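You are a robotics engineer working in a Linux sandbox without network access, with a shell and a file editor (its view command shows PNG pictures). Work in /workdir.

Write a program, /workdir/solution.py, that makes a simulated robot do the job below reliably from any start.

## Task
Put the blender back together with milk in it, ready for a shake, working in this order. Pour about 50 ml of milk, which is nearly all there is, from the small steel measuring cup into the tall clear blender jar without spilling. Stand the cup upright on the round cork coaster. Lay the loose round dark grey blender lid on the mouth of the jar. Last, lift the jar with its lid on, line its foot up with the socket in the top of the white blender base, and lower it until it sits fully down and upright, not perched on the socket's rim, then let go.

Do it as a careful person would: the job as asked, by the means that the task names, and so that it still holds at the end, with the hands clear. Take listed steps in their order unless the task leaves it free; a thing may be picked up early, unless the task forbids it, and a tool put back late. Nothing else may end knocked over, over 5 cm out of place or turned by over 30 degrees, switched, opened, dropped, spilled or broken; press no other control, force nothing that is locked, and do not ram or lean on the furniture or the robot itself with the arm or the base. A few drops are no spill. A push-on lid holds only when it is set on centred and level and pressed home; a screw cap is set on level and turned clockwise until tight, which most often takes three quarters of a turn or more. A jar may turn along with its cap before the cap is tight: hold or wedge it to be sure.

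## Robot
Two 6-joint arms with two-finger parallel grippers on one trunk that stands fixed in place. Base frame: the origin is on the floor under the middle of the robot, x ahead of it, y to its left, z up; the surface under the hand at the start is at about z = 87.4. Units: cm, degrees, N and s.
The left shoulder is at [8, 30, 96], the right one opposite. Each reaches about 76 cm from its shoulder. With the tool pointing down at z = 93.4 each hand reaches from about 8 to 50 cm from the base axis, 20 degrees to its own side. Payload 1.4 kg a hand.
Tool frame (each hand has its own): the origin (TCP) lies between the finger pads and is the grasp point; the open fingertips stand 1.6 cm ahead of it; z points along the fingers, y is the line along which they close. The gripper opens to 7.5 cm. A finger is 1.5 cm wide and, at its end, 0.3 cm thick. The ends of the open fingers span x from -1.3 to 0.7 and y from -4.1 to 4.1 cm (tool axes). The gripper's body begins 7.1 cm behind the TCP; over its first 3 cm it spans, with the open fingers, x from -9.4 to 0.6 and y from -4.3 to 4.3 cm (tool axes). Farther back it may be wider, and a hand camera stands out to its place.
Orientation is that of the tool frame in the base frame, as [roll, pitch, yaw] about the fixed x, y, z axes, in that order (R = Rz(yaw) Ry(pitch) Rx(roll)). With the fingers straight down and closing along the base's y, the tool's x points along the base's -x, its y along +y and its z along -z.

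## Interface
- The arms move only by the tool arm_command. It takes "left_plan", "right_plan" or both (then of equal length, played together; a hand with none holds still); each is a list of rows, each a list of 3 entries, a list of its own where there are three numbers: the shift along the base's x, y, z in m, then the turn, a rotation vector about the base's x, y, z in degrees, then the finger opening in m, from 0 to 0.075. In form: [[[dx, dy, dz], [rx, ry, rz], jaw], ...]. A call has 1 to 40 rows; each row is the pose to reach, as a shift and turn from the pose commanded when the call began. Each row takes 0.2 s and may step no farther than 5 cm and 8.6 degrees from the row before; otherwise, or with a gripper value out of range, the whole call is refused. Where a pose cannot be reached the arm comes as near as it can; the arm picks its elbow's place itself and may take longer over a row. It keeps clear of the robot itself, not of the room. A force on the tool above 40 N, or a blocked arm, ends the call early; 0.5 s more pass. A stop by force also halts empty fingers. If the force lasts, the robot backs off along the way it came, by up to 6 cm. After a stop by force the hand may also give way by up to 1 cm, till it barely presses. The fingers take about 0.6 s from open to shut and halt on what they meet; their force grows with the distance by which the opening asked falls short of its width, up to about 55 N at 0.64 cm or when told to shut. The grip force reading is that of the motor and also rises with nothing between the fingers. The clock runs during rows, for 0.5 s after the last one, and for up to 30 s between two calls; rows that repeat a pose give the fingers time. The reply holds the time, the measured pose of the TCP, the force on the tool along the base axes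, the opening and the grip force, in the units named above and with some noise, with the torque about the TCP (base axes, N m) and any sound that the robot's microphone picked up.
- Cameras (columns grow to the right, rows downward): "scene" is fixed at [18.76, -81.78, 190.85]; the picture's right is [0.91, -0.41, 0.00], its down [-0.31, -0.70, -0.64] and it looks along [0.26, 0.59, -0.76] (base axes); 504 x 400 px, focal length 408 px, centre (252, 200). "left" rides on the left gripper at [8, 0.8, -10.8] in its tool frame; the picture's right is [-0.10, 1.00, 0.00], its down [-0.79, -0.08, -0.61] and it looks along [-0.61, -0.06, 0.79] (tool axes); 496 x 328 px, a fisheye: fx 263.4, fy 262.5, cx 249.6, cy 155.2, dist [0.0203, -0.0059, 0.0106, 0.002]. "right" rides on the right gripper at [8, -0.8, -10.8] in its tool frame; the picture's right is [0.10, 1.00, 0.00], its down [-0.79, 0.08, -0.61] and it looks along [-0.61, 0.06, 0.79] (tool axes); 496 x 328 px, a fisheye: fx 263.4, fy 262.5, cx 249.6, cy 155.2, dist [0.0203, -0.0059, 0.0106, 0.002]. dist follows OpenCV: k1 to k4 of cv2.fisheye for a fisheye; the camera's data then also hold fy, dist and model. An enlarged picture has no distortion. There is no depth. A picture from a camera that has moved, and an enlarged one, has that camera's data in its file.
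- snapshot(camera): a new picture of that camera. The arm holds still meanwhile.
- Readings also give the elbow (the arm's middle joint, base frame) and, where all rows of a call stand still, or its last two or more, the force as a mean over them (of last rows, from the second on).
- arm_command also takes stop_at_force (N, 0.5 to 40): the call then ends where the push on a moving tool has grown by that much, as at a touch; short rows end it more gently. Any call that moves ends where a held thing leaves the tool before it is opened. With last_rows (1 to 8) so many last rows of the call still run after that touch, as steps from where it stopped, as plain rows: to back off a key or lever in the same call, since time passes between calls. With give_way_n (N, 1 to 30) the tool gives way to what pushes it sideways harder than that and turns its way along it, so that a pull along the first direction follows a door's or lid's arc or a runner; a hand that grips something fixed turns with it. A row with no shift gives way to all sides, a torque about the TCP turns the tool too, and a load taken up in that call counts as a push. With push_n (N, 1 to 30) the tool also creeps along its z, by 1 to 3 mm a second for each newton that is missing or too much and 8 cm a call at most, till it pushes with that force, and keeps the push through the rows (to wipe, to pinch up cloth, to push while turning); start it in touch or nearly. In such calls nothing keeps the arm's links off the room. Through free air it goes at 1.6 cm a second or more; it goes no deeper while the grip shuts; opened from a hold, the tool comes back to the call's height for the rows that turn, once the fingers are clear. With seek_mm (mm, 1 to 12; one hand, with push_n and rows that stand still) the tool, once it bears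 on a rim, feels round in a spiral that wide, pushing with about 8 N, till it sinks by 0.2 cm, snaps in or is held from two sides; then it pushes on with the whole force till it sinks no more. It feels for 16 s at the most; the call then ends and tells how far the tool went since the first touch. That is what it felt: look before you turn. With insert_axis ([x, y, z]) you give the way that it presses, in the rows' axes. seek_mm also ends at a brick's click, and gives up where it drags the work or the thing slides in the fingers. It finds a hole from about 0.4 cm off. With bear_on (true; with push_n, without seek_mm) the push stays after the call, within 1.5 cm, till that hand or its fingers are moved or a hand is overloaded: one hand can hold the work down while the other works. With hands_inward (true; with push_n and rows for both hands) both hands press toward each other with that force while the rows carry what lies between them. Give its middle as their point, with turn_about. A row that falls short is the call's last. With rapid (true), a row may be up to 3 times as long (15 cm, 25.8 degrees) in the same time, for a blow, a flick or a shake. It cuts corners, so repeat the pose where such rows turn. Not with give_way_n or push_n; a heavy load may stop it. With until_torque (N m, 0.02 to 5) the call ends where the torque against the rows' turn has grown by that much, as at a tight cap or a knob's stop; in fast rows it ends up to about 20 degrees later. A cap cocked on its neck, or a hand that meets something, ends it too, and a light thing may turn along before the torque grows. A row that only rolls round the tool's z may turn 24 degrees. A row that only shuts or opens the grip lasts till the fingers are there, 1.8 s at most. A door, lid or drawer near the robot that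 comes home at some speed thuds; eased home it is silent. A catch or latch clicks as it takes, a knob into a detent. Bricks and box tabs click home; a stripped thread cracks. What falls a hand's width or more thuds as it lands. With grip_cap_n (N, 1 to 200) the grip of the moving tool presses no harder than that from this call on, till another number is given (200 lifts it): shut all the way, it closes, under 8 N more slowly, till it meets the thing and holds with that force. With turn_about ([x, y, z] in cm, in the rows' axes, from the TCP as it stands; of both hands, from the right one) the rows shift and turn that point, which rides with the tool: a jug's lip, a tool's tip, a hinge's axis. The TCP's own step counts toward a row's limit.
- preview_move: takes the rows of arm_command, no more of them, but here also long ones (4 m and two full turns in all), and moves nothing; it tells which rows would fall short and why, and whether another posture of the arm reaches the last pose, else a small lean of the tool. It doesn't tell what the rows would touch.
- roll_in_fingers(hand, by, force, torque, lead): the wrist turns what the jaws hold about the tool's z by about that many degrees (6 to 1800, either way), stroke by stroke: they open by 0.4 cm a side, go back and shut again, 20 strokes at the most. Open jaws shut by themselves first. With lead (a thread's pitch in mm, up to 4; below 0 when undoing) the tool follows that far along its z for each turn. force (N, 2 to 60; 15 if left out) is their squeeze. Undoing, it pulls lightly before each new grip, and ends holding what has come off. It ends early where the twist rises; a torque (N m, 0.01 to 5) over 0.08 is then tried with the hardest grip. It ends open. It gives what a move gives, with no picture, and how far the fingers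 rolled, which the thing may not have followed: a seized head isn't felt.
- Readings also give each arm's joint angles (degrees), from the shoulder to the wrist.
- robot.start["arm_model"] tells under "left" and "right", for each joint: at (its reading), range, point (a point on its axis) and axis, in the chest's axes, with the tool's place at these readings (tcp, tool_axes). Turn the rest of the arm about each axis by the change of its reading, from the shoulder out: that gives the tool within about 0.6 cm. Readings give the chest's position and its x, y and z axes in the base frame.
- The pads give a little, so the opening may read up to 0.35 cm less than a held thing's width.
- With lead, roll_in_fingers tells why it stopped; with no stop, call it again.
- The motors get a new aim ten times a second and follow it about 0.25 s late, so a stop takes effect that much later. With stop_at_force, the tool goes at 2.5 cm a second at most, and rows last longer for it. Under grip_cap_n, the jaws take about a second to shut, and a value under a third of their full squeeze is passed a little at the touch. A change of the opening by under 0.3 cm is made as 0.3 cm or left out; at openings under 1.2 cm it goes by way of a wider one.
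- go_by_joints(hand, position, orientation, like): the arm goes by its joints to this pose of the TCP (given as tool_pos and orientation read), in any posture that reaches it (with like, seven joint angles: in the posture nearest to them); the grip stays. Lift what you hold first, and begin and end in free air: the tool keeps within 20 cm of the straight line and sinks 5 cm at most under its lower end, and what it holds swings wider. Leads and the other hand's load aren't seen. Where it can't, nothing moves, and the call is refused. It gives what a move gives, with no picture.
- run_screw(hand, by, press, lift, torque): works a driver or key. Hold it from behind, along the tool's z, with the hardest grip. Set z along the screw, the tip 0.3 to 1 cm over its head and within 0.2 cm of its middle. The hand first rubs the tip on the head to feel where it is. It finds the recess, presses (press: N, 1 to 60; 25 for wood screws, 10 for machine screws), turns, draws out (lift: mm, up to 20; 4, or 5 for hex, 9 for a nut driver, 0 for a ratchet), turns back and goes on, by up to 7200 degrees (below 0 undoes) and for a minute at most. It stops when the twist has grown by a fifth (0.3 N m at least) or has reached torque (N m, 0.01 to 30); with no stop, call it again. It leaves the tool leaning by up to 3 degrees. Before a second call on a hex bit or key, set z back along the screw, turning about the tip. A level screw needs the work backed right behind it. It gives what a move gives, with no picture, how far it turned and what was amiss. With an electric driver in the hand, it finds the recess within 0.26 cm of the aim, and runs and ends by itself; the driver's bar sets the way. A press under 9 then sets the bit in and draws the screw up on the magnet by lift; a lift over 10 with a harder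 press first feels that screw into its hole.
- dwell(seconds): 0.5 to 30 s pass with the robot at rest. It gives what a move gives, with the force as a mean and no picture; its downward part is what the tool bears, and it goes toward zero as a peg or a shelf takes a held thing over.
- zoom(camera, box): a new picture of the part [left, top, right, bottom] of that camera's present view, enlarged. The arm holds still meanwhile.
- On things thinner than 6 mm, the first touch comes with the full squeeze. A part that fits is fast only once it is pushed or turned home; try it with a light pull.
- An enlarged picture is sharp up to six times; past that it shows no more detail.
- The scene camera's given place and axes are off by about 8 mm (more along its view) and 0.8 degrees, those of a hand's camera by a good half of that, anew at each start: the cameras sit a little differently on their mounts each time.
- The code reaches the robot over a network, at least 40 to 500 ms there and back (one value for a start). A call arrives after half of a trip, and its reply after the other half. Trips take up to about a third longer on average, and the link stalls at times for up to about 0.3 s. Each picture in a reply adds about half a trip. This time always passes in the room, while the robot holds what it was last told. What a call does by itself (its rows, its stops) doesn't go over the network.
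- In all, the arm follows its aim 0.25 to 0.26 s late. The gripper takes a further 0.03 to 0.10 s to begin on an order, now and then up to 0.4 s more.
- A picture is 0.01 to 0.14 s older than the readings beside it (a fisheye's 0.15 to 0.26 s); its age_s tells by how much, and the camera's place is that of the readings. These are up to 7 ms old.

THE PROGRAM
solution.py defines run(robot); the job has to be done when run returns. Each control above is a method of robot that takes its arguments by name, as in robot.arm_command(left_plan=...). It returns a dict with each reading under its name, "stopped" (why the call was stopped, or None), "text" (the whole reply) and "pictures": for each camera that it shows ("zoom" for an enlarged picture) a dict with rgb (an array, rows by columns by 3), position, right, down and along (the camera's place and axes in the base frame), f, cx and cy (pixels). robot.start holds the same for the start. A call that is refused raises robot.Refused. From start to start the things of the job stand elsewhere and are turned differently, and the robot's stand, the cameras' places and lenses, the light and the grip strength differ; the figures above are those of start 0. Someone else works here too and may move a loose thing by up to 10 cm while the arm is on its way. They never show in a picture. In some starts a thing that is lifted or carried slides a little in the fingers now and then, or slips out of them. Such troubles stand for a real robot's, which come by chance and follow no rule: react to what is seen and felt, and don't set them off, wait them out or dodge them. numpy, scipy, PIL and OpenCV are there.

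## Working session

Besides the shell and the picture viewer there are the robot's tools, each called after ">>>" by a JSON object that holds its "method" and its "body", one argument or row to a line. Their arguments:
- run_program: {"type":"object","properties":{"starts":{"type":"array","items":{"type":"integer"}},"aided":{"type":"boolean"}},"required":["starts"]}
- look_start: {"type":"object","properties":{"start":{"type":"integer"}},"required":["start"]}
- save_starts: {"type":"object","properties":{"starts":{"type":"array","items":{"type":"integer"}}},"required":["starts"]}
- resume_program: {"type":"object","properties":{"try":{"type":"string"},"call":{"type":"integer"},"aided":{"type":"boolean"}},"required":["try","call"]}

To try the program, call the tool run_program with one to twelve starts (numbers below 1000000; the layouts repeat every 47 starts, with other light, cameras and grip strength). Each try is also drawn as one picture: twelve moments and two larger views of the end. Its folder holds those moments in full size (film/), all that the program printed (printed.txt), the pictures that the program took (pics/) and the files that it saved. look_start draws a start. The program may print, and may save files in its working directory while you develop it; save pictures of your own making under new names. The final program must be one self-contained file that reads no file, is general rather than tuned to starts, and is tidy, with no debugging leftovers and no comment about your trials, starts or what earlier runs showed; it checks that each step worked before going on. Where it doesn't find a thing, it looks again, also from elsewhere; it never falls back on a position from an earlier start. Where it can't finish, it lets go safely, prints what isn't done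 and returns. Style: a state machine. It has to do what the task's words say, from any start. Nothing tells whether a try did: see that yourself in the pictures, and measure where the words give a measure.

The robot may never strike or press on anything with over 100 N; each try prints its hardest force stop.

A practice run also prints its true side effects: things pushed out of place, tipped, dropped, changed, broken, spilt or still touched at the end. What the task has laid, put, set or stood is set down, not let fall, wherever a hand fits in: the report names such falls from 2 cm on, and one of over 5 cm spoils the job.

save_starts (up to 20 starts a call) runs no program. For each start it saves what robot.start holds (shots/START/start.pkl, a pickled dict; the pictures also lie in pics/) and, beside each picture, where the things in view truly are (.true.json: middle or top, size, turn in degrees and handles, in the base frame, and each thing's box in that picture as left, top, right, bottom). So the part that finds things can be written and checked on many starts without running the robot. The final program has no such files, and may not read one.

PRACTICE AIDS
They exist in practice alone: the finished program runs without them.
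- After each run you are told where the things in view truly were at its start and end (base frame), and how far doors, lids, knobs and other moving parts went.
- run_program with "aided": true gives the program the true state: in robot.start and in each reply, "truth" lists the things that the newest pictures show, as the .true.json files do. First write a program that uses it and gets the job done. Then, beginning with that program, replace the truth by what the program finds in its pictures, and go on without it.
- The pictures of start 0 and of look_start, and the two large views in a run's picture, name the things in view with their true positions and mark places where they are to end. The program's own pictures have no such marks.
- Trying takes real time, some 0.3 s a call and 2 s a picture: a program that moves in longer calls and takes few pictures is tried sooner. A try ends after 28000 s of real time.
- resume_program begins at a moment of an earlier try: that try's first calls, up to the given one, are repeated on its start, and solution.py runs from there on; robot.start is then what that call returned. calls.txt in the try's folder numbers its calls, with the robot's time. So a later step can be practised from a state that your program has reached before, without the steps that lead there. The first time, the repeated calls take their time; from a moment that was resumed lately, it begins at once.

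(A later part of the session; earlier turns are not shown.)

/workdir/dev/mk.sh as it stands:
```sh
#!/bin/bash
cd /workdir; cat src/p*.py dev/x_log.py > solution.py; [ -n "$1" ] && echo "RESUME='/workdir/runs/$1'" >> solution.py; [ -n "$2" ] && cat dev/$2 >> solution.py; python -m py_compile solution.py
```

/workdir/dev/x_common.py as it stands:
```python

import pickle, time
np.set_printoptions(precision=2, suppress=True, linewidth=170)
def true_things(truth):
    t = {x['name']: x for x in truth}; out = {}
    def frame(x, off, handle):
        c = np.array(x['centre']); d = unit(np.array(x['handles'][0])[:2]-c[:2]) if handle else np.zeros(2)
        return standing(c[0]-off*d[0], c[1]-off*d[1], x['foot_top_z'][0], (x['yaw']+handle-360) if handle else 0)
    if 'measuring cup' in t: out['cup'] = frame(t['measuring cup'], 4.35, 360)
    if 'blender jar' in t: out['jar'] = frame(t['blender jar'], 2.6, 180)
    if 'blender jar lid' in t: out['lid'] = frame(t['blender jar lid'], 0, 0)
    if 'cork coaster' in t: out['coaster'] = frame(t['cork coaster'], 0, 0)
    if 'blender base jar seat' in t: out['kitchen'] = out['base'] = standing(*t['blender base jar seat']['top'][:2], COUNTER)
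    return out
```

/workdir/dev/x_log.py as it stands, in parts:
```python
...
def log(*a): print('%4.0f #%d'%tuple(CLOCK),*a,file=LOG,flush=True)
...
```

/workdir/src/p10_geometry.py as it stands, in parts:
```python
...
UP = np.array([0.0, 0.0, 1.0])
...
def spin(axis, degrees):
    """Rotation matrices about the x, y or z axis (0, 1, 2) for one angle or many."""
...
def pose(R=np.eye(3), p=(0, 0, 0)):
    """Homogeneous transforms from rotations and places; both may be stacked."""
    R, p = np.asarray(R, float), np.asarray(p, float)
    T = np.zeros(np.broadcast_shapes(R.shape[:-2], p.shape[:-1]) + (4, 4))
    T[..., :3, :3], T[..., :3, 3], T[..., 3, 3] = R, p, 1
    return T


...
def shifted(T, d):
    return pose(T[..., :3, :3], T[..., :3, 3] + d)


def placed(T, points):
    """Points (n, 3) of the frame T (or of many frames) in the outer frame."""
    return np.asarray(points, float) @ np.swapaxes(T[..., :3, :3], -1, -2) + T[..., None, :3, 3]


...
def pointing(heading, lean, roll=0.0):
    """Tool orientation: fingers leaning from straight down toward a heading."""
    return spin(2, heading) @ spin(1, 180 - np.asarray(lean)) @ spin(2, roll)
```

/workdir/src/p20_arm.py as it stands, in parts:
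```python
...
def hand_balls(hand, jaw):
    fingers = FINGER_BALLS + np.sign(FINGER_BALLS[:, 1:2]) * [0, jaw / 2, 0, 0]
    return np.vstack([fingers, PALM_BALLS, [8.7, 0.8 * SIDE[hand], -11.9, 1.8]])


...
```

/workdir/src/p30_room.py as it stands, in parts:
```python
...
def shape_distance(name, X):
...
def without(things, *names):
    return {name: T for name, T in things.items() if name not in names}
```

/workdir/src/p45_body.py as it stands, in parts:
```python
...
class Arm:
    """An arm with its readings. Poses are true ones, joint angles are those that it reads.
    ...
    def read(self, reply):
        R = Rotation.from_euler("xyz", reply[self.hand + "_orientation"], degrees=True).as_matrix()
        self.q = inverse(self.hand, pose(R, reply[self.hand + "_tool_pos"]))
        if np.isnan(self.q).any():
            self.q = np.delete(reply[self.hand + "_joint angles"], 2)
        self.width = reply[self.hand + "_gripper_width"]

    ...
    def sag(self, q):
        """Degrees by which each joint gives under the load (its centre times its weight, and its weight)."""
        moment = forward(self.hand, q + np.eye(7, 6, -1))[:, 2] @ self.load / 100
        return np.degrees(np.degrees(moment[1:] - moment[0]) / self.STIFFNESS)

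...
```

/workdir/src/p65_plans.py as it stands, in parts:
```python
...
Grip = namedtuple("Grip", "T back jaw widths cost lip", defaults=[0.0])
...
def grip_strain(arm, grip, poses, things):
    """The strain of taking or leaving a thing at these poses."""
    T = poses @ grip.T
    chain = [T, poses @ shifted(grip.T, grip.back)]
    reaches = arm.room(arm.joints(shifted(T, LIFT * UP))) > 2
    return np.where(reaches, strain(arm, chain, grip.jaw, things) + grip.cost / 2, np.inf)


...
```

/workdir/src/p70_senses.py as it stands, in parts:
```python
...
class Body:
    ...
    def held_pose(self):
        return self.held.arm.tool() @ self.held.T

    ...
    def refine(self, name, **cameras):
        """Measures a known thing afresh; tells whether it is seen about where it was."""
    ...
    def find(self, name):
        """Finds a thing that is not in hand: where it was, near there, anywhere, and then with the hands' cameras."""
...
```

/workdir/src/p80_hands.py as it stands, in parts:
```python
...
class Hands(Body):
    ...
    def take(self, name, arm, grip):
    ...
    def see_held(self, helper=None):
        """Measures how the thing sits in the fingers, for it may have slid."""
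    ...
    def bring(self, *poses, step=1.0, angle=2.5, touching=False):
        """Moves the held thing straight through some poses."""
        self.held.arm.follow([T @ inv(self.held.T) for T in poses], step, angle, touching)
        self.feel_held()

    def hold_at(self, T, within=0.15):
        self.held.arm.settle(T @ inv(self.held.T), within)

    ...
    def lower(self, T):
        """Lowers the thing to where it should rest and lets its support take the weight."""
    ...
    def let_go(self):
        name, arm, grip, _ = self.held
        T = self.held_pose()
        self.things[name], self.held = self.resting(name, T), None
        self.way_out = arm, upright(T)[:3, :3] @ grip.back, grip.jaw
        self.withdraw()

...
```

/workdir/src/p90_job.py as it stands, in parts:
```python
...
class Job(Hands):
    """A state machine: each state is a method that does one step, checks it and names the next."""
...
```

```bash
cd /workdir && cat src/p80_hands.py src/p90_job.py dev/x_log.py
```

```text
# ---------------------------------------------------------------- taking, carrying and putting down

# Weight in N and the place of its centre.
LOADS = {"cup": (1.2, [1, 0, 2]), "lid": (1.0, [0, 0, 1.3]),
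         "jar": (5.5, [0.5, 0, 9]), "closed jar": (6.4, [0.5, 0, 11])}
# What a thing is meant to rest on, and how high that is.
RESTS = {"cup": ("coaster", COASTER_TOP), "lid": ("jar", LID_ON_JAR[2, 3]), "closed jar": ("base", SOCKET_FLOOR)}
# The usual shifts and turns of a thing in the fingers, in the tool's axes.
SLIDE = np.array([0.25, 0.12, 0.25, 1.2, 3.0, 1.2])
PAUSES = (24, 11)


class Hands(Body):
    """Handles one thing at a time."""

    def __init__(self, robot):
        super().__init__(robot)
        self.failed_grips, self.way_out = [], None

    def plan(self, name, finish_with, finish_from=lambda poses: np.zeros(len(poses))):
        T = self.held_pose() if self.held else self.things[name]

        def usable(arm, grip):
            if self.held:
                return 0.0 if arm is self.held.arm and grip is self.held.grip else np.inf
            failures = sum(arm is a and grip is g for a, g in self.failed_grips)
            return grip_strain(arm, grip, T[None], without(self.things, name))[0] + 1.0 * failures

        move = plan_move(name, T, self.arms, self.things, finish_with, finish_from, usable)
        if not np.isfinite(move.cost):
            raise Trouble(f"no grip on the {name} leads to its goal")
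        return move

    def make(self, name, move):
        """Takes the thing if need be, and puts it down where the move says; tells whether it is now in hand."""
        if not self.held:
            self.take(name, move.arm, move.grip)
        if move.place is not None:
            self.set_down(move.place)
        return self.held is not None

    def see_from(self, arm, name):
        """The pose of a thing as the hand that waits before it has to go by."""
        T, (body, handle) = self.things[name], OUTLINES[name]
        looks = self.looks(name, T, hand=arm)
        T = polish(looks, whole(name), T, T, [0.3, 0.3, 0.15, 0, 0, 0 if handle is None else 1.5])
        if any(score(looks, part, T) < 0.8 * least for part, least in zip(OUTLINES[name], LEAST[name])):
            self.park(arm)
            self.spot_near(name)
            raise Moved(f"the {name} is not where the hand went for it")
        return T

    def take(self, name, arm, grip):
        self.park(self.other(arm))
        arm.set_jaw(grip.jaw)
        planned = self.things[name]
        self.failed_grips.append((arm, grip))
        self.go(arm, arm.joints(planned @ shifted(grip.T, grip.back)), PAUSES)
        T = self.see_from(arm, name)
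        self.way_out = arm, T[:3, :3] @ grip.back, grip.jaw
        arm.settle(T @ shifted(grip.T, grip.back), 0.2)
        arm.follow([T @ shifted(grip.T, 0.25 * grip.back)], 1.5)
        arm.follow([T @ grip.T], 0.8)
        arm.settle(T @ grip.T)
        arm.set_jaw(0)
        if not grip.widths[0] < arm.width < grip.widths[1]:
            raise Trouble(f"the fingers did not close on the {name} as they should")
        self.held, self.way_out = Held(name, arm, grip, inv(arm.tool()) @ T), None
        del self.things[name]
        self.lift(shifted(T, LIFT * UP))
        self.see_held()
        self.failed_grips.pop()

    def holds(self):
        return self.held.arm.width > 0.6 * self.held.grip.widths[0]

    def feel_held(self):
        if not self.holds():
            raise Trouble(f"the {self.held.name} has slipped out of the fingers")

    def see_held(self, helper=None):
        """Measures how the thing sits in the fingers, for it may have slid."""
        self.feel_held()
        name, arm, _, _ = self.held
        T, outline = self.held_pose(), whole(name)
        looks = self.looks(name, T, hand=None if helper else arm, helper=helper)
        fits = np.array([polish(looks, outline, T, arm.tool(), wider * SLIDE) for wider in (1, 2, 4)])
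        best = fits[(matched(looks, outline, fits)[0] - [0, 0.01, 0.03]).argmax()]
        if score(looks, outline, best) > 0.7 * LEAST[name][0]:
            self.held = self.held._replace(T=inv(arm.tool()) @ best)

    def bring(self, *poses, step=1.0, angle=2.5, touching=False):
        """Moves the held thing straight through some poses."""
        self.held.arm.follow([T @ inv(self.held.T) for T in poses], step, angle, touching)
        self.feel_held()

    def hold_at(self, T, within=0.15):
        self.held.arm.settle(T @ inv(self.held.T), within)

    def carry(self, goal):
        """Takes the held thing, upright, around all obstacles to a pose."""
        name, arm, _, in_tool = self.held
        self.park(self.other(arm))
        start, others = upright(self.held_pose()), self.in_way_of(arm)
        heading = heading_of(start)

        def tools(states):
            return standing(*states.T) @ inv(in_tool)

        def gap_of(states):
            q, skin = arm.joints(tools(states)), moved_balls(standing(*states.T), SKIN[name])
            reaches, q = arm.room(q) > -3, np.nan_to_num(q)
            gaps = [arm.gap(q, arm.width, self.things, others), room_gap(skin, self.things),
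                    ball_gap(skin, others) - 2, box_distance(skin[..., :3], TRUNK).min(-1),
                    ball_gap(skin, arm.balls(q)[:, -len(UPPER_BALLS):])]
            return np.where(reaches, np.minimum.reduce(gaps), -99)

        short = wrapped(heading_of(goal) - heading)
        for change in (short, short - 360 * np.sign(short)):
            states = find_route(np.r_[start[:3, 3], heading], np.r_[goal[:3, 3], heading + change],
                                np.array([1, 1, 1, 4.0]), np.array([9, 10, 9, 25.0]), gap_of, self.rng)
            if states is not None:
                self.travel(arm, tools(states), 2.5, 5.0, PAUSES)
                self.feel_held()
                return self.watch()
        raise Trouble(f"there is no free way for the {name}")

    def hover(self, T, height):
        """Holds the thing exactly over a pose, going by how it is seen to sit in the fingers."""
        for _ in range(3):
            self.see_held()
            near = self.held.arm.miss(shifted(T, height * UP) @ inv(self.held.T)) < 0.6
            self.hold_at(shifted(T, height * UP))
            if near:
                return

    def lift(self, T):
        weight, centre = LOADS[self.held.name]
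        self.held.arm.bear(weight, placed(self.held.T, [centre])[0])
        self.bring(T, step=0.8)

    def lower(self, T):
        """Lowers the thing to where it should rest and lets its support take the weight."""
        self.hold_at(shifted(T, 0.7 * UP))
        self.bring(shifted(T, -0.2 * UP), step=0.3)
        self.held.arm.bear(0)
        if self.held_pose()[2, 3] - T[2, 3] > 1.0:
            self.lift(shifted(T, LIFT * UP))
            raise Trouble(f"the {self.held.name} came to rest too high")

    def resting(self, name, T):
        """Where a thing comes to stand that leaves the hand at T."""
        under, height = RESTS.get(name, (None, 0))
        on_it = under in self.things and apart(T, self.things[under]) < 3
        heading = 0 if OUTLINES[name][1] is None else heading_of(upright(T))
        return standing(T[0, 3], T[1, 3], COUNTER + on_it * height, heading)

    def let_go(self):
        name, arm, grip, _ = self.held
        T = self.held_pose()
        self.things[name], self.held = self.resting(name, T), None
        self.way_out = arm, upright(T)[:3, :3] @ grip.back, grip.jaw
        self.withdraw()

    def withdraw(self):
        """Opens the hand that is at a thing and draws it back."""
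        (arm, way, jaw), self.way_out = self.way_out, None
        arm.relax()
        arm.set_jaw(jaw)
        arm.follow([shifted(arm.tool(), way)], 1.2)

    def set_down(self, T):
        name, arm, _, _ = self.held
        self.carry(shifted(T, LIFT * UP))
        self.hover(T, LIFT)
        self.lower(T)
        self.let_go()
        if not self.refine(name, hand=arm):
            self.find(name)

    def put_aside(self):
        """Stands the held thing on the nearest free place that the hand reaches."""
        name, arm, grip, _ = self.held
        places = free_places(name, self.things)
        costs = grip_strain(arm, grip, places, self.things) + apart(places, self.held_pose()) / 10
        if not np.isfinite(costs).any():
            raise Trouble(f"there is no free place for the {name}")
        self.failed_grips.append((arm, grip))
        self.set_down(places[(costs + self.rng.random(len(costs))).argmin()])


# ---------------------------------------------------------------- the job

WANTED_MILK, LEAST_MILK = 52.0, 44.0
SOCKET_DEPTH = SOCKET_RIM - SOCKET_FLOOR
MOST_TROUBLES = 16


class Job(Hands):
    """A state machine: each state is a method that does one step, checks it and names the next."""

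    def __init__(self, robot):
        super().__init__(robot)
        self.counter, self.sightings, self.calibrated = None, {hand: [] for hand in SIDE}, False
        self.milk, self.poured, self.pours, self.tipped = None, None, 0, False
        self.troubles, self.troubles_in_hand = 0, 0

    def run(self):
        state = self.survey
        while state:
            try:
                state = state()
            except (Trouble, self.robot.Refused) as trouble:
                print(f"{state.__name__}: {trouble}")
                self.troubles += 1
                self.troubles_in_hand = (self.troubles_in_hand + 1) * (self.held is not None)
                if self.troubles < MOST_TROUBLES:
                    state = self.recover
                else:
                    state = self.give_up if self.troubles < MOST_TROUBLES + 4 else None
        left = [step for step, done in self.steps().items() if not done]
        print("Not done: " + "; ".join(left) if left else "The blender is ready.")

    def rests_in_place(self, name, within, lean):
        """Whether a thing was last seen to rest on what it is meant for."""
        under, height = RESTS[name]
        if name not in self.things or under not in self.things or name in self.lost:
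            return False
        T, under = self.things[name], self.things[under]
        return apart(T, under) < within and abs(T[2, 3] - under[2, 3] - height) < 0.8 and tilt_of(T) < lean

    def steps(self):
        closed = "closed jar" in self.things or bool(self.held) and self.held.name == "closed jar"
        return {"pour the milk": self.tipped,
                "stand the cup on the coaster": self.rests_in_place("cup", 1.3, 5.0),
                "lay the lid on the jar": closed,
                "seat the jar in the base": self.rests_in_place("closed jar", 1.0, 4.0)}

    def next_step(self):
        """The first state whose work is still to do; a thing that it has no use for is put aside first."""
        if not self.calibrated:
            return self.calibrate if "kitchen" in self.things else self.survey
        tipped, cup_stands, closed, seated = self.steps().values()
        if not tipped:
            state, name = self.take_cup, "cup"
        elif not cup_stands:
            state, name = self.stand_cup, "cup"
        elif self.poured is None:
            state, name = self.check_milk, None
        elif not closed:
            lid_waits = "lid" in self.things and self.things["lid"][2, 3] < COUNTER + 1
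            state, name = (self.place_jar, "jar") if lid_waits else (self.take_lid, "lid")
        else:
            state, name = (self.inspect, None) if seated else (self.take_jar, "closed jar")
        return self.free_hand if self.held and (self.held.name != name or self.troubles_in_hand > 3) else state

    def survey(self):
        for arm in self.arms:
            if arm.tool()[2, 3] < COUNTER + 5:
                arm.follow([shifted(arm.tool(), [-2, 0, 14])])
        self.park()
        self.counter = CounterMap(self.strips())
        self.find("base")
        self.things["kitchen"] = self.things["base"]
        return self.calibrate

    def calibrate(self):
        """Finds the errors of the arms and the cameras, so that all agree on where things are."""
        for name in ("jar", "cup", "lid", "coaster"):
            self.find(name)
        for arm in self.arms:
            self.sight_counter(arm, self.counter, self.sightings[arm.hand])
        T = true_cameras(self.scene, self.arms, sum(self.sightings.values(), []))
        for name, old in self.things.items():
            self.things[name] = standing(*self.scene.ground(old[:3, 3], T), heading_of(old))
        self.scene.T, self.calibrated = T, True
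        for name in without(self.things, "kitchen"):
            self.find(name)
        return self.next_step()

    def measure_milk(self):
        """Millilitres in the standing cup, seen from two sides where a hand can get there."""
        self.find("cup")
        cup = self.things["cup"]
        for arm in sorted(self.arms, key=lambda a: -SIDE[a.hand] * cup[1, 3]):
            self.park(self.other(arm))
            helper = self.post(arm, "cup", cup, (22, 40), (42, 58))
            self.watch()
            milk = milk_seen(self.looks("cup", cup, 0.0, helper=helper), cup)
            if milk is not None:
                return milk
        raise Trouble("the level of the milk cannot be seen")

    def take_cup(self):
        def finish_with(arm, grip):
            to_coaster = min(coaster_strain(arm, grip, self.things).min(), MOVE_COST + 1)
            return pour_strain(arm, grip, self.things).min() + to_coaster

        if self.milk is None:
            self.milk = self.measure_milk()
        self.find("cup")
        self.find("jar")
        return self.pour if self.make("cup", self.plan("cup", finish_with)) else self.take_cup

    def pour(self):
        """Tips the cup just so far that it keeps what is not wanted."""
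        _, arm, grip, _ = self.held
        jar, heading = self.things["jar"], HEADINGS[easiest(pour_strain(arm, grip, self.things))]
        self.carry(pouring(jar, grip, heading, 0))
        self.see_held()
        kept = self.milk - WANTED_MILK - 3 * self.pours
        onset, last = tilt_that_leaves(self.milk + 15), tilt_that_leaves(kept) if kept > 2 else MOST_TILT
        self.bring(*pouring(jar, grip, heading, np.linspace(0, onset, 8)), angle=5.0)
        self.watch()
        self.see_held()
        self.bring(*pouring(jar, grip, heading, np.linspace(onset, last - 5, 12)), angle=2.0)
        self.see_held()
        self.hold_at(pouring(jar, grip, heading, last), 0.2)
        self.robot.dwell(seconds=6)
        self.tipped, self.poured, self.pours = True, None, self.pours + 1
        self.bring(*pouring(jar, grip, heading, np.linspace(last, 0, 12)), angle=5.0)
        return self.stand_cup

    def stand_cup(self):
        self.find("cup")
        self.find("coaster")
        if self.make("cup", self.plan("cup", lambda arm, grip: coaster_strain(arm, grip, self.things).min())):
            costs = coaster_strain(self.held.arm, self.held.grip, self.things)
            self.set_down(coaster_places(self.things)[easiest(costs)])
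            self.refine("coaster")
            if not self.steps()["stand the cup on the coaster"]:
                raise Trouble("the cup stands off the middle of the coaster")
        return self.next_step()

    def check_milk(self):
        left = self.measure_milk()
        self.poured = self.milk - left
        print(f"About {self.poured:.0f} of {self.milk:.0f} ml are in the jar.")
        self.tipped = self.poured > LEAST_MILK or left < 6 or self.pours > 2
        return self.next_step()

    def seating_cost(self, arm, grip):
        return seat_strain(arm, grip, self.things, self.scene.eye).min()

    def place_jar(self):
        """Stands the jar where the lid can be laid on it and from where it can be lifted onto the base."""
        self.find("jar")
        move = self.plan("jar", self.seating_cost, lambda jars: lid_strain_at(self.arms, self.things, jars))
        if move.place is not None:
            self.make("jar", move)
            return self.place_jar
        return self.free_hand if self.held else self.take_lid

    def take_lid(self):
        self.find("lid")
        self.find("jar")
        move = self.plan("lid", lambda arm, grip: lid_strain(arm, grip, self.things, self.things["jar"]).min())
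        return self.lay_lid if self.make("lid", move) else self.take_lid

    def lay_lid(self):
        _, arm, grip, _ = self.held
        best = easiest(lid_strain(arm, grip, self.things, self.things["jar"]))
        self.carry(shifted(lid_places(self.things["jar"])[best], LIFT * UP))
        self.refine("jar")
        place = lid_places(self.things["jar"])[best]
        self.hover(place, 1.8)
        self.lower(place)
        self.let_go()
        self.refine("jar")
        if not (self.see_askew("lid", hand=arm) and self.rests_in_place("lid", 0.6, 3.0)):
            raise Trouble("the lid does not lie flat on the jar")
        del self.things["lid"]
        self.things["closed jar"] = self.things.pop("jar")
        return self.next_step()

    def take_jar(self):
        self.find("closed jar")
        return self.seat_jar if self.make("closed jar", self.plan("closed jar", self.seating_cost)) else self.take_jar

    def seat_jar(self):
        _, arm, grip, _ = self.held
        seat = seat_places(self.things)[easiest(seat_strain(arm, grip, self.things, self.scene.eye))]
        clear = shifted(seat, (SOCKET_DEPTH + LIFT) * UP)
        self.carry(clear)
        helper = self.post_at_socket(self.other(arm))

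        def height():
            self.see_held(helper)
            return self.held_pose()[2, 3] - seat[2, 3]

        height()
        self.hold_at(shifted(clear, -UP))
        for offset in ((0, 0), (0, 0), (0.3, 0.3), (-0.3, -0.3), (0.3, -0.3), (-0.3, 0.3)):
            above = shifted(seat, np.r_[offset, SOCKET_DEPTH + 0.8])
            for _ in range(4):
                height()
                lined_up = apart(self.held_pose(), above) < 0.13 and arm.miss(above @ inv(self.held.T)) < 0.3
                self.hold_at(above, 0.13 if lined_up else 0.08)
                if lined_up:
                    break
            self.bring(shifted(above, -2.2 * UP), step=0.3)
            if height() < SOCKET_DEPTH - 0.7 and apart(self.held_pose(), seat) < 0.8:
                break
            self.bring(above, step=0.5, touching=True)
        else:
            raise Trouble("the jar's foot does not enter the socket")
        self.bring(shifted(seat, -0.3 * UP), step=0.3, touching=True)
        arm.bear(0)
        if height() > 1.0:
            self.lift(clear)
            raise Trouble("the jar sticks in the socket")
        self.let_go()
        return self.inspect

    def post_at_socket(self, arm):
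        """Brings a hand's camera level with the socket and makes it agree with the scene camera on where that is."""
        base, outline = self.things["base"], whole("base")
        if not self.post(arm, "base", base, (30, 70), (8, 30)):
            return None
        looks = self.looks("base", base, helper=arm)[1:]
        seen = polish(looks, outline, base, base, [0.4, 0.4, 0.4, 0, 0, 0])
        if score(looks, outline, seen) < 0.6 * LEAST["base"][0]:
            return None
        arm.errors[6:9] += (base - seen)[:3, 3]
        return arm

    def inspect(self):
        """With the hands clear, looks whether all still holds."""
        self.park()
        self.find("cup")
        self.refine("coaster")
        if not (self.see_askew("closed jar") and all(self.steps().values())):
            raise Trouble("not everything is in its place")

    def free_hand(self):
        self.put_aside()
        self.troubles_in_hand = 0
        return self.next_step()

    def back_off(self):
        """Takes the hand away from a thing that it does not hold, and a held thing off its support."""
        if self.held and not self.holds():
            self.let_go()
        elif self.way_out:
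            self.withdraw()
        elif self.held and room_gap(moved_balls(self.held_pose(), SKIN[self.held.name]), self.things) < 0.5:
            self.lift(shifted(self.held_pose(), LIFT * UP))

    def recover(self):
        self.back_off()
        gone = self.gone()
        self.lost.update(gone)
        for name in gone:
            self.find(name)
        return self.next_step()

    def give_up(self):
        self.back_off()
        self.lost.update(self.gone())
        if self.held:
            self.put_aside()
        self.park()


def run(robot):
    Job(robot).run()

import pickle, time, os
np.set_printoptions(precision=2, suppress=True, linewidth=170)
LOG=open('log.txt','w'); DUMP=[]; CLOCK=[0,0]; T0=time.time(); PICS=[0]
def log(*a): print('%4.0f #%d'%tuple(CLOCK),*a,file=LOG,flush=True)
_print=print
def print(*a,**k):
    _print(*a,**k)
    if 'file' not in k: log('PRINT',*a)
def fmt(T): return '(%.2f,%.2f,%.2f h%.1f t%.1f)'%(*T[:3,3],heading_of(T),tilt_of(T))
class Spy:
    def __init__(s, robot): s.r=robot; s.start=robot.start; s.Refused=robot.Refused; s.truth={x['name']:x for x in robot.start.get('truth',[])}
    def __getattr__(s, k):
        def f(**kw):
            r=getattr(s.r,k)(**kw); CLOCK[1]+=1; PICS[0]+=k in('zoom','snapshot')
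            if 'time_s' in r: CLOCK[0]=r['time_s']
            if r.get('stopped'): log('STOPPED',k,r['stopped'])
            for line in r.get('text','').split('\n'):
                if 'sound' in line.lower() or 'hear' in line.lower(): log('SOUND',line[:200])
            for x in r.get('truth',[]): s.truth[x['name']]=x
            return r
        return f
NAMES={'jar':'blender jar','closed jar':'blender jar','cup':'measuring cup','lid':'blender jar lid','coaster':'cork coaster','base':'blender base jar seat'}
def tru(name):
    x=JOB.robot.truth.get(NAMES[name])
    return '' if not x else 'TRUE %s y%s t%s z%s'%(x.get('centre',x.get('top')),x.get('yaw'),x.get('tilt'),x.get('foot_top_z',[0])[0])
def dump(kind,name,looks,T):
    views=[dict({k:v for k,v in l.view.__dict__.items() if k!='grey'},free=np.packbits(l.free>0)) for l in looks]
    pickle.dump(dict(kind=kind,name=name,views=views,T=T,truth=dict(JOB.robot.truth),things=dict(JOB.things),tool=[a.tool() for a in JOB.arms]),open('look%03d.pkl'%len(DUMP),'wb')); DUMP.append(kind); return 'L%d'%(len(DUMP)-1)
def each(looks,o,T): return np.array([score([l],o,T) for l in looks])
def wrap(cls,name,before=None,after=None):
    f=getattr(cls,name)
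    def g(self,*a,**k):
        if before: before(self,*a,**k)
        r=f(self,*a,**k)
        if after: after(self,r,*a,**k)
        return r
    g.__name__=name; setattr(cls,name,g)
_fit=fit_standing
def fit_standing(looks,name,T,reach):
    F,sure=_fit(looks,name,T,reach)
    if reach!=0.5: log('fit',name,fmt(F),'d',(F-T)[:2,3],'sure %.2f'%sure,*[each(looks,o,F) for o in OUTLINES[name] if o is not None],tru(name),dump('fit',name,looks,F))
    return F,sure
_looks=Body.looks
def looks_(self,*a,**k):
    self.last_looks=_looks(self,*a,**k); return self.last_looks
Body.looks=looks_
def b_held(self,*a): self.before=self.held_pose()
def a_held(self,r,*a):
    T=self.held_pose(); n=self.held.name; L=self.last_looks
    log('held',n,fmt(T),'d',(T-self.before)[:3,3],turn_between(self.before,T).round(1),each(L,whole(n),T),'w',self.held.arm.width,tru(n),dump('held',n,L,T))
wrap(Hands,'see_held',b_held,a_held)
def b_ref(self,n,**k): self.before=self.things[n]
for _k in('refine','see_askew'): wrap(Body,_k,b_ref,lambda s,r,n,_k=_k,**k: log(_k,n,bool(r),fmt(s.things[n]),'d',(s.things[n]-s.before)[:3,3],each(s.last_looks,OUTLINES[n][0],s.things[n]),tru(n),dump(_k,n,s.last_looks,s.things[n])))
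_missing=missing
def missing(looks,n,T):
    r=_missing(looks,n,T)
    if r: log('missing?',n,matched(looks,OUTLINES[n][0],T[None],0.06)[:,0],tru(n),dump('missing',n,looks,T))
    return r
def gname(name,g):
    if 'jar' in name: return 'b%.0f/l%.0f/z%.0f'%(wrapped(bearing(g.T[:3,2])-180),np.degrees(np.arccos(-g.T[2,2])),g.T[2,3])
    return ('rim' if g.cost>=2 else 'hdl')+'%.0f'%np.degrees(np.arccos(-g.T[2,2]))
wrap(Hands,'plan',None,lambda s,m,n,*a: log('plan',n,'%.1f'%m.cost,m.arm.hand,gname(n,m.grip),None if m.place is None else fmt(m.place)))
wrap(Hands,'lower',None,lambda s,r,T: log('lowered',(s.held_pose()-T)[:3,3]))
wrap(Arm,'set_jaw',None,lambda s,r,j: j or log('closed',s.width))
def b_sock(s,a): s.before=a.errors.copy()
wrap(Job,'post_at_socket',b_sock,lambda s,r,a: log('helper',bool(r),(a.errors-s.before)[6:9],'eye',a.camera()[:3,3].round(),'base',fmt(s.things['base']),each(s.last_looks,whole('base'),s.things['base']),dump('base','base',s.last_looks,s.things['base'])))
wrap(Job,'calibrate',None,lambda s,r: [log('cal',a.hand,len(s.sightings[a.hand]),a.errors.round(1)) for a in s.arms])
wrap(Job,'measure_milk',None,lambda s,r: log('milk %.1f'%r,[round(float(milk_seen([l],s.things['cup']) or -1),1) for l in s.last_looks],dump('milk','cup',s.last_looks,s.things['cup'])))
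def save_job(self,name):
    d={k:v for k,v in self.__dict__.items() if k not in('robot','arms','counter','sightings','held','way_out','failed_grips','last_looks','scene')}
    d['_arms']=[{k:v for k,v in a.__dict__.items() if k!='robot'} for a in self.arms]; d['_views']=[self.scene.__dict__]
    h=self.held; d['_held']=h and (h.name,self.arms.index(h.arm),[g is h.grip for g in GRIPS[h.name]].index(True),h.T); d['_state']=name; d['_clock']=list(CLOCK)
    pickle.dump(d,open('state%d.pkl'%CLOCK[1],'wb'))
def enter(name):
    def f(self):
        if self.calibrated and name not in('recover','give_up'): self.arms[0].by_rows([self.arms[0].aim]); save_job(self,name)
        log('==',name,'real %.0f cpu %.0f pics %d'%(time.time()-T0,time.process_time(),PICS[0]))
    return f
for n in 'survey calibrate take_cup pour stand_cup check_milk place_jar take_lid lay_lid take_jar seat_jar inspect recover free_hand give_up'.split(): wrap(Job,n,enter(n))
RESUME=None
def run(robot):
    global JOB
    spy=Spy(robot)
    if not RESUME: JOB=Job(spy); return JOB.run()
    d=pickle.load(open(RESUME,'rb')); JOB=Job(spy) if 0 else Job.__new__(Job); JOB.robot=spy
    def made(cls,x): o=cls.__new__(cls); o.__dict__.update(x); return o
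    JOB.arms=[made(Arm,dict(a,robot=spy)) for a in d.pop('_arms')]; JOB.scene=made(View,d.pop('_views')[0])
    h=d.pop('_held'); JOB.held=h and Held(h[0],JOB.arms[h[1]],GRIPS[h[0]][h[2]],h[3]); JOB.way_out=None; JOB.failed_grips=[]
    state=d.pop('_state'); CLOCK[:]=d.pop('_clock'); JOB.__dict__.update(d); JOB.survey=getattr(JOB,state); JOB.run()
```

```bash
cd /workdir && ls runs | tail -8; ls runs/031_start8 | head -50 | tr '\n' ' '; sed -n '/#385/,$p' runs/031_start8/log.txt | cut -c1-210
```

```text
029_start38
029_start5
029_start8
030_start0
031_start0
031_start24
031_start38
031_start8
calls.txt film film.png log.txt look000.pkl look001.pkl look002.pkl look003.pkl look004.pkl look005.pkl look006.pkl look007.pkl look008.pkl look009.pkl look010.pkl look011.pkl look012.pkl look013.pkl look014.pkl look015.pkl look016.pkl look017.pkl look018.pkl look019.pkl look020.pkl look021.pkl look022.pkl look023.pkl look024.pkl look025.pkl look026.pkl look027.pkl look028.pkl look029.pkl look030.pkl look031.pkl look032.pkl look033.pkl look034.pkl look035.pkl look036.pkl look037.pkl look038.pkl look039.pkl look040.pkl look041.pkl look042.pkl look043.pkl look044.pkl look045.pkl  515 #385 == take_jar real 796 cpu 117 pics 216
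 515 #386 refine closed jar True (44.49,-8.36,91.40 h-90.6 t0.0) d [-0.04 -0.06  0.  ] [0.62] TRUE [44.3, -11.4, 102.4] y89.0 t0 z91.4 L81
 515 #386 plan closed jar 1.3 right b-59/l100/z14 None
 525 #393 fit closed jar (44.51,-8.34,91.40 h-90.7 t0.0) d [0.02 0.02] sure 1.66 [0.68 0.34] [0.62 0.57] TRUE [44.3, -11.4, 102.4] y89.0 t0 z91.4 L82
 533 #397 closed 1.51
 536 #401 held closed jar (40.49,-11.05,92.48 h-87.8 t13.9) d [-4.16 -2.75 -1.35] [-7.9 11.9  2. ] [0.69 0.32] w 1.51 TRUE [42.6, -12.5, 103.6] y92.0 t14 z90.1 L83
 542 #402 == seat_jar real 846 cpu 125 pics 223
 542 #403 PRINT seat_jar: it found no way there; nothing moved
 542 #403 == recover real 847 cpu 125 pics 224
 547 #407 == take_jar real 851 cpu 125 pics 225
 547 #407 plan closed jar 1.1 right b-59/l100/z14 None
 548 #408 == seat_jar real 852 cpu 125 pics 225
 548 #409 PRINT seat_jar: it found no way there; nothing moved
 548 #409 == recover real 855 cpu 127 pics 226
 551 #411 == take_jar real 856 cpu 127 pics 227
 551 #411 plan closed jar 1.1 right b-59/l100/z14 None
 552 #412 == seat_jar real 857 cpu 127 pics 227
 552 #413 PRINT seat_jar: it found no way there; nothing moved
 552 #413 == recover real 860 cpu 128 pics 228
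 555 #415 == take_jar real 862 cpu 128 pics 229
 555 #415 plan closed jar 1.1 right b-59/l100/z14 None
 556 #416 == seat_jar real 862 cpu 128 pics 229
 574 #435 helper True [ 0.55 -0.18 -0.54] eye [ 47.  14. 112.] base (76.68,-15.77,91.40 h0.0 t0.0) [0.36 0.04] L84
 574 #438 held closed jar (71.81,-14.95,108.82 h-133.9 t16.8) d [-4.75  0.92 -1.57] [ 2.5 16.3  0.2] [0.68 0.38] w 1.51 TRUE [72.9, -18.3, 120.1] y46.0 t16 z106.3 L85
 584 #446 held closed jar (76.45,-15.89,109.03 h-135.2 t0.6) d [-0.24 -0.08 -0.1 ] [-0.4 -0.   0.1] [0.7  0.33] w 1.51 TRUE [74.4, -18.5, 120.3] y45.0 t1 z109.1 L86
 594 #454 held closed jar (76.93,-15.93,108.38 h-134.9 t0.8) d [ 0.22 -0.08 -0.07] [-0.7 -0.5  0. ] [0.65 0.29] w 1.51 TRUE [74.6, -18.4, 119.7] y45.0 t0 z108.6 L87
 603 #462 held closed jar (76.45,-15.61,108.71 h-134.9 t1.0) d [-0.18  0.02 -0.03] [ 0.8  0.7 -0.1] [0.69 0.35] w 1.51 TRUE [74.4, -18.5, 120.1] y45.0 t0 z109.0 L88
 612 #470 held closed jar (76.71,-15.78,108.73 h-135.0 t0.4) d [-0.02  0.13  0.03] [-0.1 -0.2  0.1] [0.72 0.33] w 1.51 TRUE [74.5, -18.5, 120.1] y45.0 t1 z109.0 L89
 618 #474 held closed jar (76.95,-15.88,107.59 h-135.0 t2.0) d [ 0.24 -0.18  0.06] [-0.7 -0.7 -0.1] [0.68 0.4 ] w 1.51 TRUE [74.2, -18.5, 118.9] y45.0 t2 z107.6 L90
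 624 #478 held closed jar (76.88,-15.78,107.39 h-135.1 t0.7) d [ 0.07 -0.19 -0.04] [ 0.1 -0.1 -0.3] [0.66 0.37] w 1.51 TRUE [74.7, -18.4, 118.7] y45.0 t1 z107.5 L91
 634 #486 held closed jar (76.34,-15.37,108.68 h-134.6 t1.3) d [-0.28  0.22 -0.13] [0.5 1.1 0.2] [0.68 0.35] w 1.51 TRUE [74.4, -18.3, 120.1] y46.0 t1 z109.0 L92
 643 #494 held closed jar (77.04,-15.83,108.37 h-134.9 t1.2) d [ 0.27 -0.06 -0.05] [-0.7 -0.9  0.1] [0.64 0.31] w 1.51 TRUE [74.5, -18.4, 119.8] y45.0 t1 z108.7 L93
 653 #502 held closed jar (76.41,-15.50,109.04 h-134.7 t1.2) d [-0.27  0.21  0.07] [0.6 0.8 0.3] [0.7  0.36] w 1.51 TRUE [74.3, -18.5, 120.4] y45.0 t1 z109.3 L94
 663 #511 held closed jar (76.96,-15.89,107.56 h-135.2 t2.0) d [ 0.17 -0.12  0.03] [-0.4 -0.6 -0.3] [0.66 0.4 ] w 1.51 TRUE [74.2, -18.6, 118.9] y45.0 t2 z107.6 L95
 669 #515 held closed jar (76.95,-15.85,107.48 h-135.2 t0.9) d [ 0.07 -0.04 -0.08] [-0.1 -0.1  0.2] [0.67 0.46] w 1.51 TRUE [74.7, -18.6, 119.0] y45.0 t1 z107.8 L96
 679 #523 held closed jar (76.74,-15.16,108.74 h-134.3 t1.2) d [-0.21  0.31  0.08] [0.8 0.6 0.4] [0.71 0.37] w 1.51 TRUE [74.6, -18.3, 120.2] y45.0 t1 z109.0 L97
 688 #531 held closed jar (77.06,-15.61,108.77 h-135.5 t0.5) d [ 0.12 -0.25  0.07] [-0.  -0.3 -0.7] [0.67 0.37] w 1.51 TRUE [74.7, -18.4, 120.2] y45.0 t1 z109.0 L98
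 697 #539 held closed jar (76.90,-15.38,108.26 h-134.6 t0.7) d [-0.08  0.23 -0.17] [-0.1  0.3  0.5] [0.68 0.29] w 1.51 TRUE [74.8, -18.2, 119.8] y45.0 t1 z108.6 L99
 707 #548 held closed jar (76.83,-15.44,106.66 h-135.2 t0.5) d [-0.01 -0.02  0.09] [-0.  -0.  -0.4] [0.66 0.31] w 1.51 TRUE [74.6, -18.4, 118.2] y45.0 t0 z107.1 L100
 715 #553 held closed jar (76.71,-15.38,104.37 h-134.4 t0.4) d [0.22 0.23 0.44] [ 0.5 -1.   0.3] [0.64 0.33] w 1.51 TRUE [74.5, -18.4, 115.9] y45.0 t0 z104.9 L101
 727 #557 == inspect real 1127 cpu 208 pics 288
 741 #562 refine cup True (49.45,26.45,91.90 h-129.2 t0.0) d [-0.06  0.01  0.  ] [0.74] TRUE [46.9, 22.7, 94.5] y-130.0 t0 z91.9 L102
 741 #563 refine coaster True (49.52,25.86,91.40 h0.0 t0.0) d [0.07 0.14 0.  ] [0.85] TRUE [49.8, 25.7, 91.6] y-172.0 t0 z91.4 L103
 741 #564 see_askew closed jar True (76.66,-15.51,104.66 h-134.5 t0.7) d [-0.05 -0.13 -0.24] [0.59] TRUE [74.5, -18.4, 115.9] y45.0 t0 z104.9 L104
 741 #564 PRINT The blender is ready.
```

```bash
cd /workdir && cat dev/ed.py dev/lib.py dev/sl.py dev/p2.py dev/r1.py; ls dev
```

```text
def edit(f,*pairs):
    p='/workdir/src/'+f if not f.startswith('/') else f; s=open(p).read()
    for a,b in pairs:
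        if s.count(a)!=1: print('MISS',f,s.count(a),a[:70]); continue
        s=s.replace(a,b)
    open(p,'w').write(s)
def between(f,a,b,new):
    p='/workdir/src/'+f; s=open(p).read(); i=s.index(a); j=s.index(b,i) if b else len(s); open(p,'w').write(s[:i]+new+s[j:])
import glob, sys, pickle, json, os, time
exec(''.join(open(f).read() for f in sorted(glob.glob('/workdir/src/p*.py'))), globals())
np.set_printoptions(precision=2, suppress=True, linewidth=170)
def load(s): return pickle.load(open(f'/workdir/shots/{s}/start.pkl','rb'))
def truth(s): return {x['name']:x for x in json.load(open(f'/workdir/shots/{s}/pics/000_scene.true.json'))['things']}
def tile(ims,n,path='/workdir/dev/a.png'):
    ims=list(ims); h=max(i.shape[0] for i in ims); w=max(i.shape[1] for i in ims)
    ims=[np.dstack([i]*3) if i.ndim==2 else i for i in ims]
    ims=[cv2.copyMakeBorder(i,0,h-i.shape[0],0,w-i.shape[1],0) for i in ims]
    while len(ims)%n: ims.append(ims[0]*0)
    cv2.imwrite(path,np.vstack([np.hstack(ims[i:i+n]) for i in range(0,len(ims),n)])[...,::-1])
def mkview(d):
    v=View.__new__(View); v.__dict__.update(d); return v
def data(s,run='029'):
    d=pickle.load(open(f'/workdir/runs/{run}_start{s}/data.pkl','rb')); return d['th'],[mkview(x) for x in d['strips']],{k:mkview(x) for k,x in d['views'].items()}
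SS=[0,2,5,8,11,12,17,19,23,27,31,38]
def small(im,f): return cv2.resize(im,None,fx=f,fy=f,interpolation=cv2.INTER_AREA)
def draw(view,outline,T,f=2,col=(255,0,0),im=None):
    im=cv2.resize(view.rgb,None,fx=f,fy=f,interpolation=cv2.INTER_CUBIC) if im is None else im
    X=placed(T,outline[:,:3]); way=outline[:,3:6]@T[:3,:3].T; te=(view.eye-T[:3,3])@T[:3,:3]-outline[:,:3]
    sh=((te*outline[:,6:9]).sum(-1)>=0)&((te*outline[:,9:12]).sum(-1)>=0); X=silhouette(X,way,outline[:,12:13],view.eye)
    for u,v in (view.project(X)[sh]+0.5)*f-0.5: cv2.circle(im,(int(u*16),int(v*16)),12,col,-1,cv2.LINE_AA,4)
    return im
exec(open('/workdir/dev/x_common.py').read())
class FakeRobot:
    def __init__(s,start): s.start=start
def layout(s):
    st=load(s); arms=[Arm(FakeRobot(st),h) for h in ('right','left')]
    return true_things(json.load(open(f'/workdir/shots/{s}/pics/000_scene.true.json'))['things']),arms,np.array(st['pictures']['scene']['position'])
def fmt(T): return '(%.0f,%.0f,%.0f)'%(T[0,3],T[1,3],heading_of(T))
def gname(name,g):
    if name=='jar': return 'b%.0f/l%.0f/z%.0f'%(wrapped(bearing(g.T[:3,2])-180),np.degrees(np.arccos(-g.T[2,2])),g.T[2,3])
    return ('rim' if g.cost>=2 else 'hdl')+'%.0f'%np.degrees(np.arccos(-g.T[2,2]))
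def getlook(run,i):
    d=pickle.load(open(f'/workdir/runs/{run}/look{i:03d}.pkl','rb')); d['looks']=[]
    for x in d['views']:
        v=mkview(x); l=Look(v); l.free=(x['free'] if x['free'].ndim==2 else np.unpackbits(x['free'])[:l.free.size].reshape(l.free.shape)).astype(np.float32); d['looks'].append(l)
    return d
def overlay(l,o,T,f=1.3,im=None,col=(255,0,0)):
    if im is None:
        im=l.view.rgb.copy(); im[l.free==0,2]=np.minimum(im[l.free==0,2].astype(int)+50,255); im=cv2.resize(im,None,fx=f,fy=f,interpolation=cv2.INTER_CUBIC)
    return draw(l.view,o,T,f,col,im)
def getjob(path):
    d=pickle.load(open('/workdir/runs/'+path,'rb')); J=Job.__new__(Job); J.robot=None
    def made(cls,x): o=cls.__new__(cls); o.__dict__.update(x); return o
    J.arms=[made(Arm,dict(a,robot=None)) for a in d.pop('_arms')]; J.scene,*J.strips=[made(View,v) for v in d.pop('_views')]
    h=d.pop('_held'); J.held=h and Held(h[0],J.arms[h[1]],GRIPS[h[0]][min(h[2],len(GRIPS[h[0]])-1)],h[3]); J.way_out=None; J.failed_grips=[]; J.__dict__.update(d); return J
from lib import *
ims=[]
for a in sys.argv[3:]:
    i,_,k=a.partition(':'); d=getlook(sys.argv[1],int(i))
    for j,l in enumerate(d['looks']):
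        if k=='' or int(k)==j: ims.append(overlay(l,whole(d['name']),d['T'])); cv2.putText(ims[-1],i,(5,20),0,.7,(0,255,0),2)
tile(ims,int(sys.argv[2]))
from lib import *
import warnings; warnings.simplefilter('ignore')
def sim(s):
    th,arms,eye=layout(s); J=Job(FakeRobot(load(s))); J.things=th; out='%d cup%s'%(s,fmt(th['cup']))
    for a in J.arms: a.q=PARKED
    def fin(arm,g): return pour_strain(arm,g,J.things).min()+min(coaster_strain(arm,g,J.things).min(),MOVE_COST+1)
    def chain(n,*f):
        nonlocal out
        for k in range(5):
            m=J.plan(n,*f); out+=' [%.1f %s %s]'%(m.cost,m.arm.hand[0],gname(n,m.grip))
            if m.place is None: return m
            th[n]=m.place; out+=fmt(m.place)
        raise Trouble('LOOP')
    try:
        m=chain('cup',fin); c=coaster_strain(m.arm,m.grip,th); out+=' co%.1f'%c.min()
        th['cup']=coaster_places(th)[c.argmin() if np.isfinite(c.min()) else 10]; out+=' |jar'+fmt(th['jar'])
        chain('jar',J.seating_cost,lambda jars: lid_strain_at(J.arms,th,jars)); out+=' |lid'
        chain('lid',lambda arm,g: lid_strain(arm,g,th,th['jar']).min())
    except Trouble as e: out+=' !!'+str(e)
    return out
for s in eval(sys.argv[1]): t=time.time(); print(sim(s),'%.0fs'%(time.time()-t),flush=True)
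from lib import *
def fmt(T): return '(%.2f,%.2f,%.2f h%.1f t%.1f)'%(*T[:3,3],heading_of(T),tilt_of(T))
P=standing(44.57,-17.92,COUNTER,-105.6)
for i in (21,27,30,51):
    d=getlook('031_start8',i); T=polish(d['looks'],whole('cup'),P,P,[.3,.3,.15,0,0,1.5]); print(i,fmt(T),[round(score(d['looks'],o,T),2) for o in OUTLINES['cup']])
for run,ii in (('031_start8',(15,16,17,52,53,54,55,57,58)),('031_start0',(14,15,16,17,18))):
  for i in ii:
    d=getlook(run,i); T=d['T']; o=whole('cup'); L=d['looks']
    if d['kind']!='held': continue
    if i==15 and run[-1]=='8': T=standing(44.26,-18.3,93.4,6.2)
    fits=np.array([polish(L,o,T,d['tool'][1],w*SLIDE) for w in (1,2,4)]); m=matched(L,o,fits)[0]; F=fits[(m-[0,.01,.03]).argmax()]; x=d['truth']['measuring cup']
    print(i,fmt(T),'->',fmt(F),m,[round(score([l],o,F),2) for l in L],'true',x['yaw'],x['tilt'],x['centre'],placed(F,[[4.35,0,2.6]])[0])
a.png
a1.py
a2.py
a3.py
a4.py
a5.py
b.png
b1.pkl
b1.py
b2.py
b3.py
c.txt
cal0.py
cams.pkl
dims.py
e1.py
e2.py
e3.py
e4.py
e5.py
e6.py
e7.py
e8.py
e9.py
ed.py
h1.py
kin.py
l.txt
lib.py
m.png
m1.py
m2.py
mk.sh
mont.py
mot.py
p1.py
p1a.txt
p1b.txt
p2.py
p2a.txt
p2b.txt
p3.py
r1.py
reg.pkl
show.py
sl.py
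summ.py
t0.py
t1.py
t2.py
t3.py
t4.py
v1.pkl
v1.py
v2.py
v3.py
v4.py
v7.pkl
vis0.py
x_aid.py
x_common.py
x_log.py
```

```bash
cd /workdir && cat > dev/x_e1.py <<'EOF'

def jg(across,depth,lean,z,side=-1):
    T = pose(spin(1, 5.2) @ pointing(180 + side * across, lean), [9.88 + 0.091 * z, 0, z]) @ pose(p=depth * UP)
    return Grip(T, -(depth + 4.2) * T[:3, 2], 3.6, (1.1, 1.7), 0)
def creep(self,arm,tag):
    for s in (0.5,0.5,2):
        q=arm.q; P=self.held_pose(); arm.read(self.robot.dwell(seconds=s)); log('creep',tag,s,(arm.q-q).round(2),(self.held_pose()-P)[:3,3])
_bj=Arm.by_joints
def by_joints(self,aim):
    _bj(self,aim); self.njoints=getattr(self,'njoints',0)+1
Arm.by_joints=by_joints
def take_jar(self):
    arm=self.arms[1]; n='closed jar'
    for spec in ((82,2.7,97,13.8),(74,2.7,97,13.8),(66,2.7,97,13.8),(66,3.5,97,13.8),(74,2.7,90,11.2)):
        g=jg(*spec); self.find(n); T=self.things[n]
        c=grip_strain(arm,g,T[None],without(self.things,n))[0]
        gap=(shape_distance(n,placed(g.T,hand_balls('right',3.6)[:,:3]))-hand_balls('right',3.6)[:,3]).min()
        log('#### GRIP',spec,c,'gap',gap)
        if not np.isfinite(c): continue
        self.take(n,arm,g); creep(self,arm,'lift')
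        self.bring(shifted(T,8*UP),step=1.5); creep(self,arm,'up'); self.see_held()
        self.bring(shifted(T,[12,0,12]),step=2.5);self.bring(shifted(T,[0,0,4]),step=2.5); self.see_held()
        self.hold_at(shifted(T,2*UP)); creep(self,arm,'hold'); log('joints',getattr(arm,'njoints',0),'trail',(arm.aim-arm.q).round(1),'sag',arm.sag(arm.q).round(1))
        self.see_held(); self.lower(T); self.let_go(); self.refine(n)
Job.take_jar=take_jar
EOF
dev/mk.sh 031_start8/state385.pkl x_e1.py
```

```text
(no output)
```

>>> {"method": "resume_program", "body": {
  "try": "031_start8",
  "call": 385,
  "aided": true
}}

```text
start 8: the program crashed; ended at 763 s after 185 calls; force stops 0; side effects: blender jar is still touched; picture: runs/032_start8/film.png
truly, at the start (base frame, cm): measuring cup middle [48.3, -18.3, 94.0], turned 7.0 degrees; blender jar middle [54.6, 0.0, 102.4], turned 180.0 degrees; cork coaster middle [49.2, 25.1, 91.6], turned -172.0 degrees; blender jar lid middle [50.0, -40.0, 93.5], turned -180.0 degrees; blender base jar seat top [76.5, -16.5, 104.9], turned -80.0 degrees; knotted salt sachet middle [47.5, 48.5, 95.5], turned 180.0 degrees; blender base dial middle [66.7, -18.2, 98.4], turned to 0.0 degrees (shut 0.0, open 140.0); kettle switch middle [69.4, -31.0, 95.2], turned to 0.0 degrees (shut 0.0, open 14.0); pot cupboard right door middle [39.9, 37.1, 48.7], turned to 0.0 degrees (shut 0.0, open 100.0); broccoli floret middle [68.2, 18.7, 105.2], turned -104.0 degrees; broccoli floret middle [68.3, 15.1, 101.3], turned -31.0 degrees; crumpled freezer bag middle [57.0, 64.0, 93.1], turned 180.0 degrees; breakfast top drawer middle [57.8, -1.7, 70.4], slid to 0.0 (shut 0.0, open 40.0)
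truly, at the end (base frame, cm): measuring cup middle [46.9, 22.7, 94.5], turned -130.0 degrees; blender jar middle [49.5, -12.4, 108.9], turned 90.0 degrees; cork coaster middle [49.8, 25.7, 91.6], turned -172.0 degrees; blender jar lid middle [49.9, -9.7, 121.3], turned -150.0 degrees; blender base jar seat top [76.5, -16.5, 104.9], turned -80.0 degrees; blender base dial middle [66.7, -18.2, 98.4], turned to 0.0 degrees (shut 0.0, open 140.0); kettle switch middle [69.4, -31.0, 95.2], turned to 0.0 degrees (shut 0.0, open 14.0); blender base middle [76.5, -16.5, 99.6], turned -80.0 degrees; kettle lid middle [78.8, -36.8, 112.9], turned to -0.0 degrees (shut 0.0, open 82.0); kettle middle [76.3, -38.2, 102.8], turned -150.0 degrees; broccoli floret middle [74.1, 4.4, 103.7], turned 105.0 degrees; broccoli floret middle [71.1, 7.1, 102.2], turned 12.0 degrees; knotted salt sachet middle [47.5, 48.5, 95.5], turned 180.0 degrees; broccoli floret middle [77.4, 4.6, 100.5], turned -75.0 degrees; broccoli floret middle [71.2, 11.6, 103.2], turned -129.0 degrees; broccoli floret middle [70.0, 10.7, 98.8], turned 165.0 degrees
truly, parts that move: blender base dial turns from 0 (shut) to 140 (open) degrees: 0 at the start, 0 to 0 on the way, 0 at the end; kettle switch turns from 0 (shut) to 14 (open) degrees: 0 at the start, 0 to 0 on the way, 0 at the end; pot cupboard right door turns from 0 (shut) to 100 (open) degrees: 0 at the start, 0 to 0 on the way, 0 at the end; breakfast top drawer slides from 0 (shut) to 400 (open) mm: 0 at the start, 0 to 0 on the way, 0 at the end; kettle lid turns from 0 (shut) to 82 (open) degrees: -0 at the start, -0 to -0 on the way, -0 at the end; toaster cancel button slides from 0 (shut) to 2 (open) mm: -0 at the start, -0 to -0 on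 the way, -0 at the end; toaster browning dial turns from 0 (shut) to 250 (open) degrees: 100 at the start, 100 to 100 on the way, 100 at the end; toaster lever slides from 0 (shut) to 74 (open) mm: -0 at the start, -0 to -0 on the way, -0 at the end
take_jar: it found no way there; nothing moved
Traceback (most recent call last):
  File "solution.py", line 1897, in run
    state=d.pop('_state'); CLOCK[:]=d.pop('_clock'); JOB.__dict__.update(d); JOB.survey=getattr(JOB,state); JOB.run()
                                                                                                            ~~~~~~~^^
  File "solution.py", line 1553, in run
    state = state()
  File "solution.py", line 1913, in take_jar
    g=jg(*spec); self.find(n); T=self.things[n]
                                 ~~~~~~~~~~~^^^
KeyError: 'closed jar'
```

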